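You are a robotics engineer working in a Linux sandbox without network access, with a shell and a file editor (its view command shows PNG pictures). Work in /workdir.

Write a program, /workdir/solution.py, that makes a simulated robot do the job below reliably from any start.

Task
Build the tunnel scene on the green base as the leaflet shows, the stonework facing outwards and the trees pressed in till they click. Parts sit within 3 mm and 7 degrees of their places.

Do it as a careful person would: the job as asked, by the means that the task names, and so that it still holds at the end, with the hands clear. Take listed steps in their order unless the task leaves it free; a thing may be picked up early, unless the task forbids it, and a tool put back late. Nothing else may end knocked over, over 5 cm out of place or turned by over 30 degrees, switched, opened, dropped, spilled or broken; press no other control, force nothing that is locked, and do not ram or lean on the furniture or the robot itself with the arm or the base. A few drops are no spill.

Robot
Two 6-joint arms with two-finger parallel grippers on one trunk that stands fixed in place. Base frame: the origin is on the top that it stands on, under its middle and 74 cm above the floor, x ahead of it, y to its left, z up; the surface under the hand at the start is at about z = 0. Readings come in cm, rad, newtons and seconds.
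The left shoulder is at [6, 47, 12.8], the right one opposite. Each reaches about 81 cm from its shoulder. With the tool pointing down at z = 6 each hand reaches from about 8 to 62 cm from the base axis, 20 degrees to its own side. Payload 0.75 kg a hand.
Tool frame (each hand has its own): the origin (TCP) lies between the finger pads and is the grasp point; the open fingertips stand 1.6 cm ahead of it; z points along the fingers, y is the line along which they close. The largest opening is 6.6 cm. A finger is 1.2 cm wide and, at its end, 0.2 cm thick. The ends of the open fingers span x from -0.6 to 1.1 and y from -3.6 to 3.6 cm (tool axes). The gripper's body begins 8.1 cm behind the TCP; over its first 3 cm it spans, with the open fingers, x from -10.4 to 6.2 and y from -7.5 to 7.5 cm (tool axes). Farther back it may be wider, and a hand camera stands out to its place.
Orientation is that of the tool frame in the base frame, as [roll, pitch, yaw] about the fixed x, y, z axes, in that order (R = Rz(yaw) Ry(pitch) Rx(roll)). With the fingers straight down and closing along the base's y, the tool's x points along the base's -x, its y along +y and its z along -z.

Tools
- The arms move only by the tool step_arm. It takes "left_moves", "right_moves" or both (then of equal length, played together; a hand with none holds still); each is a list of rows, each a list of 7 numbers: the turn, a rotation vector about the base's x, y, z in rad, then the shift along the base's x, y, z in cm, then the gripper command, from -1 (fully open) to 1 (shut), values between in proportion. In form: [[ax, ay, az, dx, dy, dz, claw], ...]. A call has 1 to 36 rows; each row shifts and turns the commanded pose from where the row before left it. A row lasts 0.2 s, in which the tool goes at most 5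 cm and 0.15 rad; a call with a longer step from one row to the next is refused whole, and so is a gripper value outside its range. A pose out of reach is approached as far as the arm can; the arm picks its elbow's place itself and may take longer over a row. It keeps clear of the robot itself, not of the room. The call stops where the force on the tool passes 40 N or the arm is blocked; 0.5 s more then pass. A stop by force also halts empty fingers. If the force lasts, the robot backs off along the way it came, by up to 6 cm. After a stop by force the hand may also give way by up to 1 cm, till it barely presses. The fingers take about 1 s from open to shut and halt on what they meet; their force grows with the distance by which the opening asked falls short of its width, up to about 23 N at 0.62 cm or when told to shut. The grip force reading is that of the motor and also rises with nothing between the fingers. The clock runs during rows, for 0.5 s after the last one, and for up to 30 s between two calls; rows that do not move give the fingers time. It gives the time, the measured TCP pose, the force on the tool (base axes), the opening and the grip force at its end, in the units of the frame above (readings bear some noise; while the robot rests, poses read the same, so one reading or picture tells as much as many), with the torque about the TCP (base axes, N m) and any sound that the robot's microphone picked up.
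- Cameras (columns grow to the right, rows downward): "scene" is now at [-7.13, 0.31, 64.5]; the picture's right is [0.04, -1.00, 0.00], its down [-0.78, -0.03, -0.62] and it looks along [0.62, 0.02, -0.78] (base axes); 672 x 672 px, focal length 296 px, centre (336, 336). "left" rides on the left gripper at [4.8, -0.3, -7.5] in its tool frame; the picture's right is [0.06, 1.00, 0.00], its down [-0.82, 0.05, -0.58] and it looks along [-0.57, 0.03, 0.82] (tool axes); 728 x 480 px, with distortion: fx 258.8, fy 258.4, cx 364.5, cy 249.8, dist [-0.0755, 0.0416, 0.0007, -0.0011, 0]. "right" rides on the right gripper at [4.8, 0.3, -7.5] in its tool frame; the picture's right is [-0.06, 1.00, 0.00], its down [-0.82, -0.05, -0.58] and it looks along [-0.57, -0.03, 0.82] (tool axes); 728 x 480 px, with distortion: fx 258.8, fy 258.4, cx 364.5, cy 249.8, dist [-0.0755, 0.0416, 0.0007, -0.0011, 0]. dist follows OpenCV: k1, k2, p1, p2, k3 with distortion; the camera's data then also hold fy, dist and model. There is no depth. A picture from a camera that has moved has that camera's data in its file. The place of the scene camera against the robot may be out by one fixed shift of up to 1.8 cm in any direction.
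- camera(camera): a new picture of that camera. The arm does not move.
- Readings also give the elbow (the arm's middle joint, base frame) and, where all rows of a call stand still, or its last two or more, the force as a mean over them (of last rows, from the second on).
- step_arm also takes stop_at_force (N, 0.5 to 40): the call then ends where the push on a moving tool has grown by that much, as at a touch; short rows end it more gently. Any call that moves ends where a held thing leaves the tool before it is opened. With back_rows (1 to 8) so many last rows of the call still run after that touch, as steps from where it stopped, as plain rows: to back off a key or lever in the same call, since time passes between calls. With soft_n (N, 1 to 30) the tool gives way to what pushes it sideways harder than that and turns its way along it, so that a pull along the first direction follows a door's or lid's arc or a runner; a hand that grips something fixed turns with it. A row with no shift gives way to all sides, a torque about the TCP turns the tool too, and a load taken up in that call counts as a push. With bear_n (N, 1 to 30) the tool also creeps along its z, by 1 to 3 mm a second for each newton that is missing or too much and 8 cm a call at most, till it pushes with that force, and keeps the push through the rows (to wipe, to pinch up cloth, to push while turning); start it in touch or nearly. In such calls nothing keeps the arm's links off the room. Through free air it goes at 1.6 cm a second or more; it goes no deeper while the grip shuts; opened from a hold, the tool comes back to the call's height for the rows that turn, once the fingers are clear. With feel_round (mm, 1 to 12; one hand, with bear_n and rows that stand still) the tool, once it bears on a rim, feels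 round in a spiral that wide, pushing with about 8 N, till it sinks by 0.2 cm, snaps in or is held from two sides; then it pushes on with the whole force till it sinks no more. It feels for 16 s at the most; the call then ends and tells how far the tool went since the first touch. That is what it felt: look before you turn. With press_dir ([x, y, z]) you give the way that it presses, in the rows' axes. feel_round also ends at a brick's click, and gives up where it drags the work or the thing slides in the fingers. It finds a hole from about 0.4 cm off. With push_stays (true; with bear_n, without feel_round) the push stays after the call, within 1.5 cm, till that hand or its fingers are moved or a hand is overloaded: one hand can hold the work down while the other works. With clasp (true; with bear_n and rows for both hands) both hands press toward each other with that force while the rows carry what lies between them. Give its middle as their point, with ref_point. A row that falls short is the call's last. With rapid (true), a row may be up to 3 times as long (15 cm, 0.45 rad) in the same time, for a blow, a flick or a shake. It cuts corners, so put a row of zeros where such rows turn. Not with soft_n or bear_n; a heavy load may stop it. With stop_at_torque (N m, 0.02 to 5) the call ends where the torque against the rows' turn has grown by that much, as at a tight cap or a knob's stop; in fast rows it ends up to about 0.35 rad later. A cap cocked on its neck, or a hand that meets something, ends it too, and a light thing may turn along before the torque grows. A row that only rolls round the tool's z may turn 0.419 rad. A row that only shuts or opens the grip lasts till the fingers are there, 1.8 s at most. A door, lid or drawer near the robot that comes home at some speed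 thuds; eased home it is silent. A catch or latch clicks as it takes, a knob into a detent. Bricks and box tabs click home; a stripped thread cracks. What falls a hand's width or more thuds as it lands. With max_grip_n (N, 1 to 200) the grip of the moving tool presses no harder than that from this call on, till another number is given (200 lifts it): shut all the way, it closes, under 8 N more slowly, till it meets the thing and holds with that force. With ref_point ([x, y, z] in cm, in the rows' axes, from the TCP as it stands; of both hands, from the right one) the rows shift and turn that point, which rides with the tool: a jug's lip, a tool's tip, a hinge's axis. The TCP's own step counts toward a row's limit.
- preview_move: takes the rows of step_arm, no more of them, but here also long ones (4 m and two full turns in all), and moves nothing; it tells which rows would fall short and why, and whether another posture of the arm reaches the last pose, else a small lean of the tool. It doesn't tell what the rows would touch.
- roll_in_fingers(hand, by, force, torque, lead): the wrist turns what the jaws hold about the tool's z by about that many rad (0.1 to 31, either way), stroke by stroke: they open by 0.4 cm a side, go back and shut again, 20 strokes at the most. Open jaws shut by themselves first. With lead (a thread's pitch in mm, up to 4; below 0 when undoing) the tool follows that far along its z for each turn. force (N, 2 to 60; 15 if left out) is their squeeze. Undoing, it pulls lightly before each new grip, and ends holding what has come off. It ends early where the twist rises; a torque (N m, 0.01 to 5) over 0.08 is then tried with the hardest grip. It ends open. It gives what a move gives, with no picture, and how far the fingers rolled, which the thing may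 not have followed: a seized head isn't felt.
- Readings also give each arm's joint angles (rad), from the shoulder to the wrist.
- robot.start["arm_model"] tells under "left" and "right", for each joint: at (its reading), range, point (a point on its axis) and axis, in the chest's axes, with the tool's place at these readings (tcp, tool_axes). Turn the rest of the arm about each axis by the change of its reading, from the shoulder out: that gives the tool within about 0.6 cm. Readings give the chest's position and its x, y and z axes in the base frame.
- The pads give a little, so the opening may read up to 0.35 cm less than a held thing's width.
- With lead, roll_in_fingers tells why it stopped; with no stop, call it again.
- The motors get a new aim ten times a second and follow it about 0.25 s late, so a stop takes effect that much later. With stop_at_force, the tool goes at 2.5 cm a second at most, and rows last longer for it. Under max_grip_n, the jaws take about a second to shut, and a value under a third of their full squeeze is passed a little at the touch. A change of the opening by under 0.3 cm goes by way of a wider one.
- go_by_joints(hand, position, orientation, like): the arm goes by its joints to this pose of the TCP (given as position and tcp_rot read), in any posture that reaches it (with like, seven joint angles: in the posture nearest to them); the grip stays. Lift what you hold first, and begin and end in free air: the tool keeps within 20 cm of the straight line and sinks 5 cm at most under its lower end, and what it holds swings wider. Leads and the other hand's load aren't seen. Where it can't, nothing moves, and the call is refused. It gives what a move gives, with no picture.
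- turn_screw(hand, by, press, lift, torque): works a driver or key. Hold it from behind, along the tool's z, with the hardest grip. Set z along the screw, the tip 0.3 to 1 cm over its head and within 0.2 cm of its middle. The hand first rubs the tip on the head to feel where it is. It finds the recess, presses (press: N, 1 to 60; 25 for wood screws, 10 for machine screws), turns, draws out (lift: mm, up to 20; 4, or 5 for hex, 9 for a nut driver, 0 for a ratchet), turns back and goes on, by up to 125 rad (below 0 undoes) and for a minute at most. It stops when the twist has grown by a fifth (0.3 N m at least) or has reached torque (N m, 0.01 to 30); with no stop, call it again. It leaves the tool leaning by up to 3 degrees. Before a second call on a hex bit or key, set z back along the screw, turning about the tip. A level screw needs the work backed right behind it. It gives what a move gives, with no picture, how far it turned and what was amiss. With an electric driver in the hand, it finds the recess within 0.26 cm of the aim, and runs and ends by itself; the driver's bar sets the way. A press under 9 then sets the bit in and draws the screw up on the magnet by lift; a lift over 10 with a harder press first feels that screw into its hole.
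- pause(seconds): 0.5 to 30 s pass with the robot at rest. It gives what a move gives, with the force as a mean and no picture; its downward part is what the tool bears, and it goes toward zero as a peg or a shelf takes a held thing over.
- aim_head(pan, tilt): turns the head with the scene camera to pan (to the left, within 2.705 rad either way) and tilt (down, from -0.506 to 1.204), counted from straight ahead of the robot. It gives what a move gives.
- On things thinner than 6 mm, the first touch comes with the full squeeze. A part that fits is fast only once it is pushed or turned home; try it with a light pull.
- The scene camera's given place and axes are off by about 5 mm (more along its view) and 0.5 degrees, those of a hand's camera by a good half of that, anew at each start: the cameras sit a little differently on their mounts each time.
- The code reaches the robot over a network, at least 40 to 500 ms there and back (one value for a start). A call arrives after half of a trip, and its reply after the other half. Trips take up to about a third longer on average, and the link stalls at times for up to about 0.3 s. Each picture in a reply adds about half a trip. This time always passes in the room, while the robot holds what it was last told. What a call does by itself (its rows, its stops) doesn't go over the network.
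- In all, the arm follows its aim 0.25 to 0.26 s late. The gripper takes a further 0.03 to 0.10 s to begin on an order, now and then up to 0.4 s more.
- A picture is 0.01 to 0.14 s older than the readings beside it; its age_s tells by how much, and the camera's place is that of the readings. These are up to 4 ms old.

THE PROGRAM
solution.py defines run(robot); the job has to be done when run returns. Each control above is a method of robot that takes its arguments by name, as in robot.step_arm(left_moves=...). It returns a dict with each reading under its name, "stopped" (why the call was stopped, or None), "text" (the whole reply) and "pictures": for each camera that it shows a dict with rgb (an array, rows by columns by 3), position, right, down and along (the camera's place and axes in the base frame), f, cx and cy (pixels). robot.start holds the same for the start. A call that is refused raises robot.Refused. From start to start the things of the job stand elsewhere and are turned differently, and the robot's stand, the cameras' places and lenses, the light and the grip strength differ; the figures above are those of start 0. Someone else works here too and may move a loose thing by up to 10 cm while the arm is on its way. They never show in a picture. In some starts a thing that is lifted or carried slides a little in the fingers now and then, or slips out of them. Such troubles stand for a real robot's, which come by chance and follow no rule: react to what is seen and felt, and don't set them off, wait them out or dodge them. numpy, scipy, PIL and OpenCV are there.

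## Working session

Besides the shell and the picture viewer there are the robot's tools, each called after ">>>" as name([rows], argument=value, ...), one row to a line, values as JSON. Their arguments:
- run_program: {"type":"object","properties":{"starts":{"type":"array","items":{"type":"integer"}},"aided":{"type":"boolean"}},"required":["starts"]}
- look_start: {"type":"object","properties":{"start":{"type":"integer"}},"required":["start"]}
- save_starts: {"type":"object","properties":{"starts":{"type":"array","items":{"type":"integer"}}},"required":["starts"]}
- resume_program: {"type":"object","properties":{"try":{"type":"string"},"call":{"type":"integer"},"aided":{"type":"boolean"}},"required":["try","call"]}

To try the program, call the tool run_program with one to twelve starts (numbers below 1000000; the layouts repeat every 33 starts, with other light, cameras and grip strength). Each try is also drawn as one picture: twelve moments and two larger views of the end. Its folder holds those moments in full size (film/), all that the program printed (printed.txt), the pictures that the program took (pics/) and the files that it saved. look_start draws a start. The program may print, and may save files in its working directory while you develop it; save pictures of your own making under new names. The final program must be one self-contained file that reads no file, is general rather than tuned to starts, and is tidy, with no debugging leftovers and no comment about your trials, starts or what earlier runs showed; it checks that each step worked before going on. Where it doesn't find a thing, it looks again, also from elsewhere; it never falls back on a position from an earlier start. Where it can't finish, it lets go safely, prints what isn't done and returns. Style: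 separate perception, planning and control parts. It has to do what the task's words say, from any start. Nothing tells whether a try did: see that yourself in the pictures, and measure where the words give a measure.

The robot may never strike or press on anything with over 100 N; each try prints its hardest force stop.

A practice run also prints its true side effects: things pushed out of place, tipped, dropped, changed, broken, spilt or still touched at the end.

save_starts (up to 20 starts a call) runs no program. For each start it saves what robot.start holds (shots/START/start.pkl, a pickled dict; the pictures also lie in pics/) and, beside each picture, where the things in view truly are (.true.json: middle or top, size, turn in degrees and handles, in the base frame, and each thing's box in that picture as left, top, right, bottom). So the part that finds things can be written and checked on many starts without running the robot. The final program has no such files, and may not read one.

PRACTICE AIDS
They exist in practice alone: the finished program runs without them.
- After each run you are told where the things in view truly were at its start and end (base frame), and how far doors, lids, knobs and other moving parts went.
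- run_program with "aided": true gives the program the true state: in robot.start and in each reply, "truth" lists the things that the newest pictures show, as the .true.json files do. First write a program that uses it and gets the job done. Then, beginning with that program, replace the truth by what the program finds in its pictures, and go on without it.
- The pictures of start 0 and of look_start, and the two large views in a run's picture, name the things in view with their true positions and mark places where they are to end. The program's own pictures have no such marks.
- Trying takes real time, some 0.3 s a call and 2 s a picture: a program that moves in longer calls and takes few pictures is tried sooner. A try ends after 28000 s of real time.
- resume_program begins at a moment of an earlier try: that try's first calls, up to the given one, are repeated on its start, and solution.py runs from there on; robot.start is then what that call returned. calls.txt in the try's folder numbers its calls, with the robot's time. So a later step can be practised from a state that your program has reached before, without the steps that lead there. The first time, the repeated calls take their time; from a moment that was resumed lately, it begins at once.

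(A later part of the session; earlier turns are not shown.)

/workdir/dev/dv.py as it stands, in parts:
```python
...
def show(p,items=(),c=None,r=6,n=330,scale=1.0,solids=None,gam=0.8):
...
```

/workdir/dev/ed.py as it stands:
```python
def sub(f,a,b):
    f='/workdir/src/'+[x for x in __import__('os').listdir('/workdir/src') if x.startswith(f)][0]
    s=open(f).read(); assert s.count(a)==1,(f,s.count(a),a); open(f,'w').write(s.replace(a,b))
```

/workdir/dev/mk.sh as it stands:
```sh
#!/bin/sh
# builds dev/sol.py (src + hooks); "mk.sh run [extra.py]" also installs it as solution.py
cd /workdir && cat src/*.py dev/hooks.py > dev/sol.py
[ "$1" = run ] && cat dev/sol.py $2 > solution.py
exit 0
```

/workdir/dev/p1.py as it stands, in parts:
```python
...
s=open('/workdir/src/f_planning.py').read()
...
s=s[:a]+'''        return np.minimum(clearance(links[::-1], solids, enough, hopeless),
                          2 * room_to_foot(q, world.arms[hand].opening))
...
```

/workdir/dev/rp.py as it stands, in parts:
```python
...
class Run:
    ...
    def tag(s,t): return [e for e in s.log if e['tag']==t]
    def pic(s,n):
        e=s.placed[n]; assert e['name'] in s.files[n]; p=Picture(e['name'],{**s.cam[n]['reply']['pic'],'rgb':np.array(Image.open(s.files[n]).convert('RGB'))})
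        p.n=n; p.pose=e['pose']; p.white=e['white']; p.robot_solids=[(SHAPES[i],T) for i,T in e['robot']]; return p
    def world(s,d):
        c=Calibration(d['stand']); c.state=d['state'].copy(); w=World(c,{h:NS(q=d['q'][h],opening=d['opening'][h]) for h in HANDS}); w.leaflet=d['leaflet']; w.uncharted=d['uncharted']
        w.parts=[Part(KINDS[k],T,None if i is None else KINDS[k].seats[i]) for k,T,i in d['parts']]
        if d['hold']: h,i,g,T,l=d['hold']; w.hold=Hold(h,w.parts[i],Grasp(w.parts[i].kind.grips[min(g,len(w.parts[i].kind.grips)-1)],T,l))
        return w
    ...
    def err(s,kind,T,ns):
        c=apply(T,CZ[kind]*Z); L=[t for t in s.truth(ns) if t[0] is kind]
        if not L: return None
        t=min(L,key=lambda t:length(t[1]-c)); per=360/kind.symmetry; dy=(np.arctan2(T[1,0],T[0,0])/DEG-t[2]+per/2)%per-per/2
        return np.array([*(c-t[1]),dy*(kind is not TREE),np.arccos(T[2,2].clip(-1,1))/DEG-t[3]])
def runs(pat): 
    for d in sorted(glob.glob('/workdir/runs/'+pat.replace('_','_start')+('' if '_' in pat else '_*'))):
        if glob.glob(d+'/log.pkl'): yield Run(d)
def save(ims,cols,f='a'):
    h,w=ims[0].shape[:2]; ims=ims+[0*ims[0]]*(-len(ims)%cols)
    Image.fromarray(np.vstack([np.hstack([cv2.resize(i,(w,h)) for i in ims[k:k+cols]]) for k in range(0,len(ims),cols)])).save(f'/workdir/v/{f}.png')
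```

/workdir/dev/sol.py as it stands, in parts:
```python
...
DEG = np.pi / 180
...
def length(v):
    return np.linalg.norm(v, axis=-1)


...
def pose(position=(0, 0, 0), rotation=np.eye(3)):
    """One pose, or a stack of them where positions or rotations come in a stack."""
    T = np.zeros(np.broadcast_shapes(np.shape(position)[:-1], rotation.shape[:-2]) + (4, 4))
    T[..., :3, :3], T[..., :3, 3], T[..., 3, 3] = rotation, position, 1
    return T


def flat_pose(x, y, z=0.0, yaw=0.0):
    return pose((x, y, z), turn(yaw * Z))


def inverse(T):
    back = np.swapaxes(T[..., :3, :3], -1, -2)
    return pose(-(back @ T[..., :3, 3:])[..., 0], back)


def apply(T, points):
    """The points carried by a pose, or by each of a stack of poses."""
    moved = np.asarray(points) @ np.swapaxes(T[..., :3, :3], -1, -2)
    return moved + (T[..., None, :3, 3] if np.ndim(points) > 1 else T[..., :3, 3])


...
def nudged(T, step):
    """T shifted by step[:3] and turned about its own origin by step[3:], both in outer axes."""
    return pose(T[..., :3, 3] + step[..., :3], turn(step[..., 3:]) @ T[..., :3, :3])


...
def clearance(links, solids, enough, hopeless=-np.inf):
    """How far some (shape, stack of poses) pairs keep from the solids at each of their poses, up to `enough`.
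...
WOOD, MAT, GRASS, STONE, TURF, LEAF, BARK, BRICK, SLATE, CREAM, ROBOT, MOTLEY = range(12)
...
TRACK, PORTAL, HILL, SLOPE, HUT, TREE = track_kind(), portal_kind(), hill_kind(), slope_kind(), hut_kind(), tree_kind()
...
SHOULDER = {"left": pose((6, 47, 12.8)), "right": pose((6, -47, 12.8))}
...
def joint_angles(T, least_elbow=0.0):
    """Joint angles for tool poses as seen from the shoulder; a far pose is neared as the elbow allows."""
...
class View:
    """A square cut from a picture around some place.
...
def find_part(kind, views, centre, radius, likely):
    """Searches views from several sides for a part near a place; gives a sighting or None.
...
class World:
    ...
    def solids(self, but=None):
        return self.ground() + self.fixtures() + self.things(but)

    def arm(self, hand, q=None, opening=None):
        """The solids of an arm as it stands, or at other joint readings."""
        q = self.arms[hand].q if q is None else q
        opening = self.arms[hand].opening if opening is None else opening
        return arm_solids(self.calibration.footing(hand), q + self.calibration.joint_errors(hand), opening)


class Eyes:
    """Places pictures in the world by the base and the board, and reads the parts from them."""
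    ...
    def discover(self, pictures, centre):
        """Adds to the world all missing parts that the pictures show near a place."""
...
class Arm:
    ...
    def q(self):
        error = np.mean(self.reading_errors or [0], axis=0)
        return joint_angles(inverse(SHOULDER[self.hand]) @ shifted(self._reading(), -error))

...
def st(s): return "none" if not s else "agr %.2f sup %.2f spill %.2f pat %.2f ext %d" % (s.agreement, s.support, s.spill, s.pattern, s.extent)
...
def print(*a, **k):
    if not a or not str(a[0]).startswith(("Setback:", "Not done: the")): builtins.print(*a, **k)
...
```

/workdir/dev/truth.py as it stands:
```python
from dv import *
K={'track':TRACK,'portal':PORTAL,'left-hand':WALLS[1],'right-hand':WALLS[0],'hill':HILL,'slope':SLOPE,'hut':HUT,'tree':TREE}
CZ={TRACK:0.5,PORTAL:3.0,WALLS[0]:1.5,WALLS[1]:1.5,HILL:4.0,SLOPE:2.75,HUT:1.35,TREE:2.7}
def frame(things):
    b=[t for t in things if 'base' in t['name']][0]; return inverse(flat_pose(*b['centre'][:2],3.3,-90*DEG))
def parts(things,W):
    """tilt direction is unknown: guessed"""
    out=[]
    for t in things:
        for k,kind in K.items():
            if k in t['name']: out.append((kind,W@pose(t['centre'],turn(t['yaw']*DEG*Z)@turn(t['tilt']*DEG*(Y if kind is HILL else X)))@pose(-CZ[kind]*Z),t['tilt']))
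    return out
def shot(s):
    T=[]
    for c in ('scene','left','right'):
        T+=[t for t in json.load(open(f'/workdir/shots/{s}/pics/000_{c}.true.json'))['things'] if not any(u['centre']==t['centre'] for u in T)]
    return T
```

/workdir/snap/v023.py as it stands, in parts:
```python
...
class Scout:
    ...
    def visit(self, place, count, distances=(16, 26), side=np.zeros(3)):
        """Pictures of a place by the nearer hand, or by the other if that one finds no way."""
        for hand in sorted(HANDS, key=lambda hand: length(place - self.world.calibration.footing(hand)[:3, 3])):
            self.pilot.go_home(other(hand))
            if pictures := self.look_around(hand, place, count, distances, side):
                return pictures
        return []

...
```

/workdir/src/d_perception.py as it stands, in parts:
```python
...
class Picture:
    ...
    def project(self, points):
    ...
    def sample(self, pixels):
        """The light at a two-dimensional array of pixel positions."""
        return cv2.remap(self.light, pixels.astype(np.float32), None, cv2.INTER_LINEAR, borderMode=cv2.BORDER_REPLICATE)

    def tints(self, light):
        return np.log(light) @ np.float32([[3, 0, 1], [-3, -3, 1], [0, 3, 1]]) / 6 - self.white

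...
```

```bash
cd /workdir/dev && cat > t65.py <<'E'
from rp import *
np.set_printoptions(precision=2,suppress=True)
R=Run('023_208'); w=R.world(R.tag('placed')[-1]['world'])
C=[c for c in R.tag('call') if c['name']=='step_arm']; k=[i for i,c in enumerate(C) if c['reply']['t']>58][0]
r=C[k-1]['reply']; T=pose(r['right_position'],Rotation.from_euler('xyz',r['right_tcp_rot']).as_matrix()); H=flat_pose(38.3,9.9,-2,73*DEG); out=[]
for row in C[k]['args']['right_moves']:
    T=nudged(T,np.array(row[3:6]+row[:3])); q=joint_angles(inverse(SHOULDER['right'])@T); out.append(clearance(w.arm('right',q[None],6.6),[(HILL.shape,H)],20)[0])
print(np.array(out))
ims=[]
for e in R.tag('discover'):
    if e['t']>200 or e['t']<66:
        w=R.world(e['world']); pics=[R.pic(k) for k in e['pics']]; views=[View(p,w.solids(),e['centre'],14,cells=192) for p in pics]
        import sol
        old=sol.right_way_round
        def rw(*a): s=old(*a); print('   ',apply(s.pose,4*Z),s.pose[:3,2],st(s)); return s
        sol.right_way_round=rw; print(int(e['t']),e['pics'],[p.eye for p in pics[:2]],find_part(HILL,views,e['centre'],7.5,[]) is not None); sol.right_way_round=old
        ims+=[show(p,[],np.array([38.6,22.3,-.4]),10,220,solids=w.solids(),gam=.7) for p in pics[:2]]
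print(w.leaflet[:3,3]); save(ims,6)
E
./py t65.py
```

```text
[8.76 6.8  5.37 4.24 3.84 4.17 2.53 2.01 2.01 2.01 2.28]
    [39.5  21.61 -4.27] [-0.64 -0.76  0.11] agr 0.12 sup 0.42 spill 0.24 pat 1.00 ext 236
65 [14, 15, 13] [array([44.27,  2.32, 18.21]), array([30.43, 18.61, 21.74])] False
    [38.44 18.44 -5.24] [ 0.55  0.63 -0.55] agr 0.14 sup 0.59 spill 0.18 pat 1.00 ext 219
207 [40, 41, 13] [array([41.51, 12.42, 19.36]), array([55.25, 25.09, 18.75])] False
    [39.14 20.68 -4.1 ] [ 0.81  0.57 -0.1 ] agr 0.13 sup 0.43 spill 0.23 pat 1.00 ext 425
219 [43, 44, 13] [array([41.85, 25.4 , 19.51]), array([44.43,  6.13, 16.31])] False
    [40.73 20.98 -4.72] [0.54 0.58 0.61] agr 0.18 sup 0.37 spill 0.21 pat 1.00 ext 244
254 [48, 49, 13] [array([50.37, 16.52, 18.5 ]), array([35.58, 26.11, 21.02])] False
    [39.12 20.8  -1.71] [ 0.25 -0.51 -0.83] agr 0.14 sup 0.36 spill 0.18 pat 1.00 ext 360
266 [51, 52, 13] [array([47.98, 21.71, 18.65]), array([27.59, 22.23, 20.88])] False
    [39.77 16.6  -1.48] [-0.56  0.82 -0.11] agr 0.09 sup 0.32 spill 0.18 pat 1.00 ext 304
274 [53, 54, 13] [array([36.62, 21.56, 19.78]), array([50.11, 18.53, 19.52])] False
[0. 0. 0.]
```

View /workdir/v/a.png

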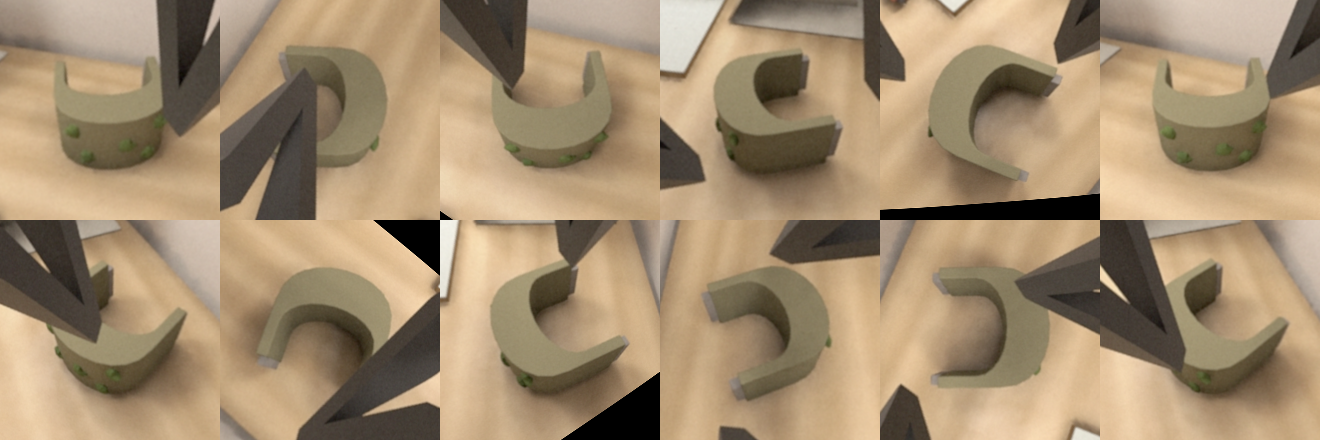

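```bash
cd /workdir/dev && sed -n 6,31p ../src/d_perception.py; grep -n "def tints" -A8 ../src/d_perception.py; cat > t65.py <<'E'
from rp import *
np.set_printoptions(precision=2,suppress=True)
R=Run('023_208'); ims=[]; c=np.array([38.6,22.3,-.4])
for e in R.tag('discover'):
    if 200<e['t']<225 or e['t']<66:
        w=R.world(e['world'])
        for k in e['pics'][:2]:
            p=R.pic(k); v=View(p,w.solids(),c,10,cells=110); px=p.project(p.eye+v.rays).reshape(110,110,2); t=p.tints(p.sample(px))
            ims+=[cv2.resize(np.uint8(np.dstack([(v.gain[TURF]+1)*127]*3)),(220,220))]
            g=lambda P:p.tints(p.sample(p.project(np.array([P],float))[None]))[0,0]
            print(k,'face',g((38.6,19.5,2.45)),'wood',g((46,20,-3.3)),g((31,22,-3.3)),'white',p.white)
save(ims,6)
E
./py t65.py
```

```text
# A tint is (log red/green, log blue/green, log brightness), counted from the colour of the mat.
# For each material: its mean tint, the spread of the tint, and how the hues drift with brightness.

TINTS = {
    WOOD: ((0.18, -0.235, -0.15), (0.040, 0.040, 0.33), (-0.14, 0.11)),
    MAT: ((0.00, 0.00, -0.08), (0.016, 0.018, 0.33), (0.00, 0.01)),
    GRASS: ((-0.025, -0.50, -0.43), (0.036, 0.036, 0.26), (0.08, 0.10)),
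    STONE: ((0.11, -0.07, -0.65), (0.032, 0.036, 0.42), (-0.05, 0.10)),
    TURF: ((0.085, -0.27, -0.85), (0.025, 0.038, 0.33), (-0.01, 0.05)),
    LEAF: ((-0.205, -0.72, -1.09), (0.052, 0.085, 0.30), (-0.08, 0.22)),
    BARK: ((0.215, -0.15, -1.10), (0.035, 0.042, 0.33), (-0.08, 0.09)),
    BRICK: ((0.32, -0.20, -1.30), (0.070, 0.055, 0.35), (-0.05, 0.08)),
    SLATE: ((0.035, 0.055, -0.80), (0.022, 0.030, 0.27), (-0.05, 0.08)),
    CREAM: ((0.11, -0.17, -0.45), (0.030, 0.035, 0.35), (-0.03, 0.05)),
    ROBOT: ((0.10, -0.08, -1.52), (0.050, 0.075, 0.45), (-0.03, 0.02)),
}
TINT_MEAN, TINT_SPREAD, TINT_DRIFT = (np.array(column, np.float32) for column in zip(*TINTS.values()))
PLAIN_WHITE = np.array([0.0, -0.04, 5.15], np.float32)


def tint_misfit(tints, material):
    """Squared distance of tints from a material's, in units of its spread."""
    off = tints - TINT_MEAN[material]
    off[..., :2] -= off[..., 2:] * TINT_DRIFT[material]
    return (off / TINT_SPREAD[material]) ** 2 @ np.ones(3, np.float32)

66:    def tints(self, light):
67-        return np.log(light) @ np.float32([[3, 0, 1], [-3, -3, 1], [0, 3, 1]]) / 6 - self.white
68-
69-    def sees(self, points, solids):
70-        """Which points lie in the picture with nothing before them."""
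71-        rays = points - self.eye
72-        hit = cast(solids + self.robot_solids, self.eye, rays)[0]
73-        return self.frames(self.project(points)) & ((1 - hit) * length(rays) < 0.15)
74-
14 face [ 0.06 -0.25 -0.57] wood [ 0.21 -0.27 -0.55] [ 0.19 -0.27 -0.43] white [ 0.04 -0.09  5.32]
15 face [ 0.06 -0.26 -0.79] wood [ 0.11 -0.25 -0.84] [ 0.06  0.   -1.49] white [ 0.04 -0.09  5.32]
40 face [ 0.09 -0.25 -0.72] wood [ 0.25 -0.29 -0.73] [ 0.2  -0.28 -0.5 ] white [ 0.02 -0.08  5.4 ]
41 face [ 0.08 -0.27 -0.7 ] wood [ 0.2  -0.23 -0.61] [ 0.19 -0.43 -1.87] white [ 0.02 -0.08  5.4 ]
43 face [ 0.1  -0.26 -0.71] wood [ 0.25 -0.25 -0.67] [ 0.09 -0.25 -0.59] white [ 0.02 -0.07  5.41]
44 face [ 0.08 -0.26 -0.6 ] wood [ 0.23 -0.28 -0.56] [ 0.2  -0.29 -0.44] white [ 0.02 -0.07  5.41]
```

View /workdir/v/a.png

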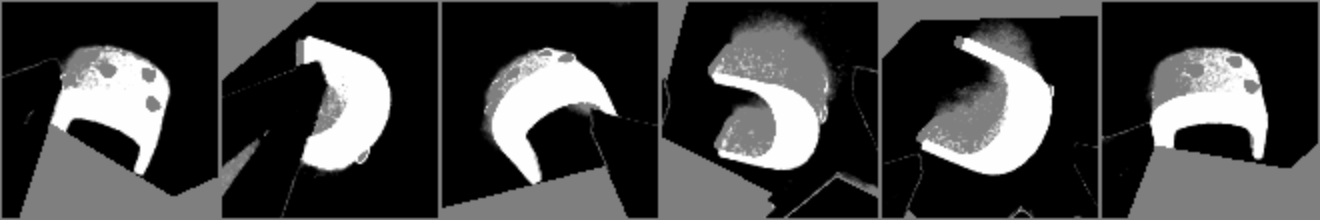

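```bash
cd /workdir/dev && cat > t65.py <<'E'
from rp import *
np.set_printoptions(precision=2,suppress=True)
R=Run('023_208')
for e in R.tag('discover'):
    if e['t']>200 or e['t']<66:
        w=R.world(e['world']); pics=[R.pic(k) for k in e['pics'][:2]]; views=[View(p,w.solids(),e['centre'],14,cells=192) for p in pics]
        print(int(e['t']),[st(find_part(HILL,views,e['centre'],7.5,[]))[:17] for _ in range(3)])
E
./py t65.py; sed -n '/^def strange_spots/,/^def spot_leaflet/p' ../src/e_parts.py; for d in ../runs/02[03]_*; do echo -n "$(grep -c discover $d/trace.txt) "; done
```

```text
65 ['agr 0.72 sup 0.86', 'agr 0.72 sup 0.86', 'agr 0.72 sup 0.86']
207 ['agr 0.58 sup 0.61', 'agr 0.61 sup 0.61', 'agr 0.58 sup 0.60']
219 ['agr 0.66 sup 0.72', 'agr 0.66 sup 0.72', 'agr 0.66 sup 0.72']
254 ['agr 0.65 sup 0.69', 'agr 0.63 sup 0.69', 'none']
266 ['agr 0.65 sup 0.73', 'agr 0.66 sup 0.73', 'agr 0.65 sup 0.73']
274 ['agr 0.70 sup 0.73', 'agr 0.70 sup 0.73', 'agr 0.70 sup 0.73']
def strange_spots(picture, solids, kinds):
    """The places, largest first, where a picture shows colours of the given kinds that nothing known explains."""
    view = View(picture, solids, apply(picture.pose, Z), 1.15, cells=400)
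    materials = np.concatenate([main_materials(kind.shape) for kind in kinds])
    strange = (view.gain[materials].max(0) > 0.5) & ~widened(view.known == ROBOT, 2)
    strange = cv2.GaussianBlur(strange.astype(np.float32), (0, 0), 1.0) > 0.55
    count, labels = cv2.connectedComponents(strange.astype(np.uint8))
    spots = []
    for label in range(1, count):
        cells = np.flatnonzero(labels == label)
        depth, rays = view.depth.ravel()[cells], view.rays[cells]
        area = ((depth * view.pitch) ** 2 / length(rays)).sum()
        if area > 2.5:
            spots.append((area, picture.eye + (rays * depth[:, None] - unit(rays) * min(0.6 * area ** 0.5, 4)).mean(0)))
    return [place for _, place in sorted(spots, key=lambda spot: -spot[0])]


def spot_leaflet(picture):
9 8 27 22 10 10 10 22 19 9 9 8 8 22 9 15 9 12 17 11 9 8 8 9 
```

```bash
cd /workdir/dev && cat > t66.py <<'E'
"""replay all discover events with and without the overview"""
from rp import *
tot=Counter()
for pat in sys.argv[1:]:
  for R in runs(pat):
    out=[]
    for e in R.tag('discover'):
        if min(e['pics'])<min(R.files) or len(e['pics'])<3: continue
        P=[R.pic(k) for k in e['pics']]; res=[]
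        for pics in (P,P[:2]):
            w=R.world(e['world']); n=len(w.parts); Eyes(w).discover(pics,e['centre']); names=[]
            for p in w.parts[n:]:
                er=R.err(p.kind,p.pose,e['pics'][:2]); bad=er is None or length(er[:3])>.5 or (abs(er[3])>12 and p.pose[2,2]>.8) or abs(er[4])>12
                names.append(p.kind.name[:5]+'!'*int(bad)); tot[len(pics),bad]+=1
            res.append(Counter(names))
        if res[0]!=res[1] or '!' in str(res): out.append('t%.0f 3:%s 2:%s'%(e['t'],','.join((res[0]-res[1]).elements()),','.join((res[1]-res[0]).elements()))+' BOTHBAD'*('!' in str(res[0]&res[1])))
    if out: print(R.name,'; '.join(out),flush=True)
print(tot)
E
(./py t66.py 020 > /tmp/a.txt &) ; timeout 570 ./py t66.py 023 > /tmp/b.txt; cat /tmp/b.txt /tmp/a.txt
```

```text
023_201 t81 3: 2:hill; t148 3:right 2:; t182 3:hut 2:; t252 3:slope 2:; t264 3: 2:hill; t306 3: 2:hill
023_204 t73 3:hill 2:; t132 3: 2:track
023_206 t81 3:slope,slope 2:
023_207 t133 3:left- 2:; t143 3:right 2:; t195 3: 2:hut
023_208 t65 3: 2:hill; t111 3: 2:track; t133 3:porta 2:; t140 3:left- 2:; t208 3: 2:hill; t220 3: 2:hill; t255 3: 2:hill; t266 3: 2:hill; t275 3: 2:hill
023_209 t75 3: 2:slope
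023_212 t96 3:slope 2:
023_214 t66 3:hill,slope 2:; t94 3:porta 2:
023_216 t122 3:left- 2:
Counter({(3, np.False_): 180, (2, np.False_): 178})
020_165 t66 3:hill,slope 2:; t116 3:tree 2:
020_166 t79 3:slope,slope 2:; t109 3:porta 2:; t139 3:left- 2:
020_172 t94 3: 2:slope; t207 3: 2:right; t278 3: 2:slope; t301 3: 2:slope; t325 3: 2:slope; t334 3: 2:slope; t352 3: 2:slope; t418 3: 2:slope
020_175 t70 3:hill 2:; t1754 3:tree 2:tree!
020_177 t70 3:slope 2:; t108 3: 2:track
020_178 t69 3: 2:track
020_180 t69 3:hill 2:; t82 3: 2:slope,slope; t113 3:porta 2:
020_184 t78 3:slope 2:hut; t100 3: 2:slope; t319 3: 2:slope; t372 3: 2:slope; t386 3: 2:slope
020_187 t103 3:slope 2:; t112 3: 2:slope; t240 3: 2:hill; t296 3: 2:hill
020_190 t72 3:hill,slope,slope 2:
```

```bash
cd /workdir/dev && pkill -f t66.py; cat > e1.py <<'E'
from ed import sub
sub('h','''            self.eyes.discover(self.visit(spots[0], 2) + [overview], spots[0])
''','''            close_ups = self.visit(spots[0], 2)
            self.eyes.discover(close_ups + [overview], spots[0])
            self.eyes.discover(close_ups, spots[0])  # a part may have been moved since the overview was taken
''')
E
./py e1.py && ./mk.sh run && cat ../src/*.py > ../snap/v023.py && python3 -m pyflakes ../snap/v023.py 2>&1 | head; grep -n "wrap(" hooks.py | grep -o "wrap([A-Za-z]*, \"[a-z_]*\"" | tr '\n' ' '
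```

```text
python3.13: No module named pyflakes
wrap(Link, "__init__" wrap(World, "__init__" wrap(Link, "picture" wrap(Calibration, "observe" wrap(Eyes, "place" wrap(Eyes, "measure" wrap(Eyes, "discover" wrap(None, "find_part" wrap(Eyes, "has_vanished" wrap(Planner, "next_carry" wrap(Pilot, "trim" wrap(Pilot, "lower" wrap(Arm, "follow" wrap(Arm, "set_grip" wrap(Setback, "__init__" wrap(Pilot, "press" wrap(Job, "_advance" wrap(World, "lose" wrap(Scout, "inspect" wrap(Scout, "examine" wrap(Builder, "abandon" wrap(Builder, "straighten" 
```

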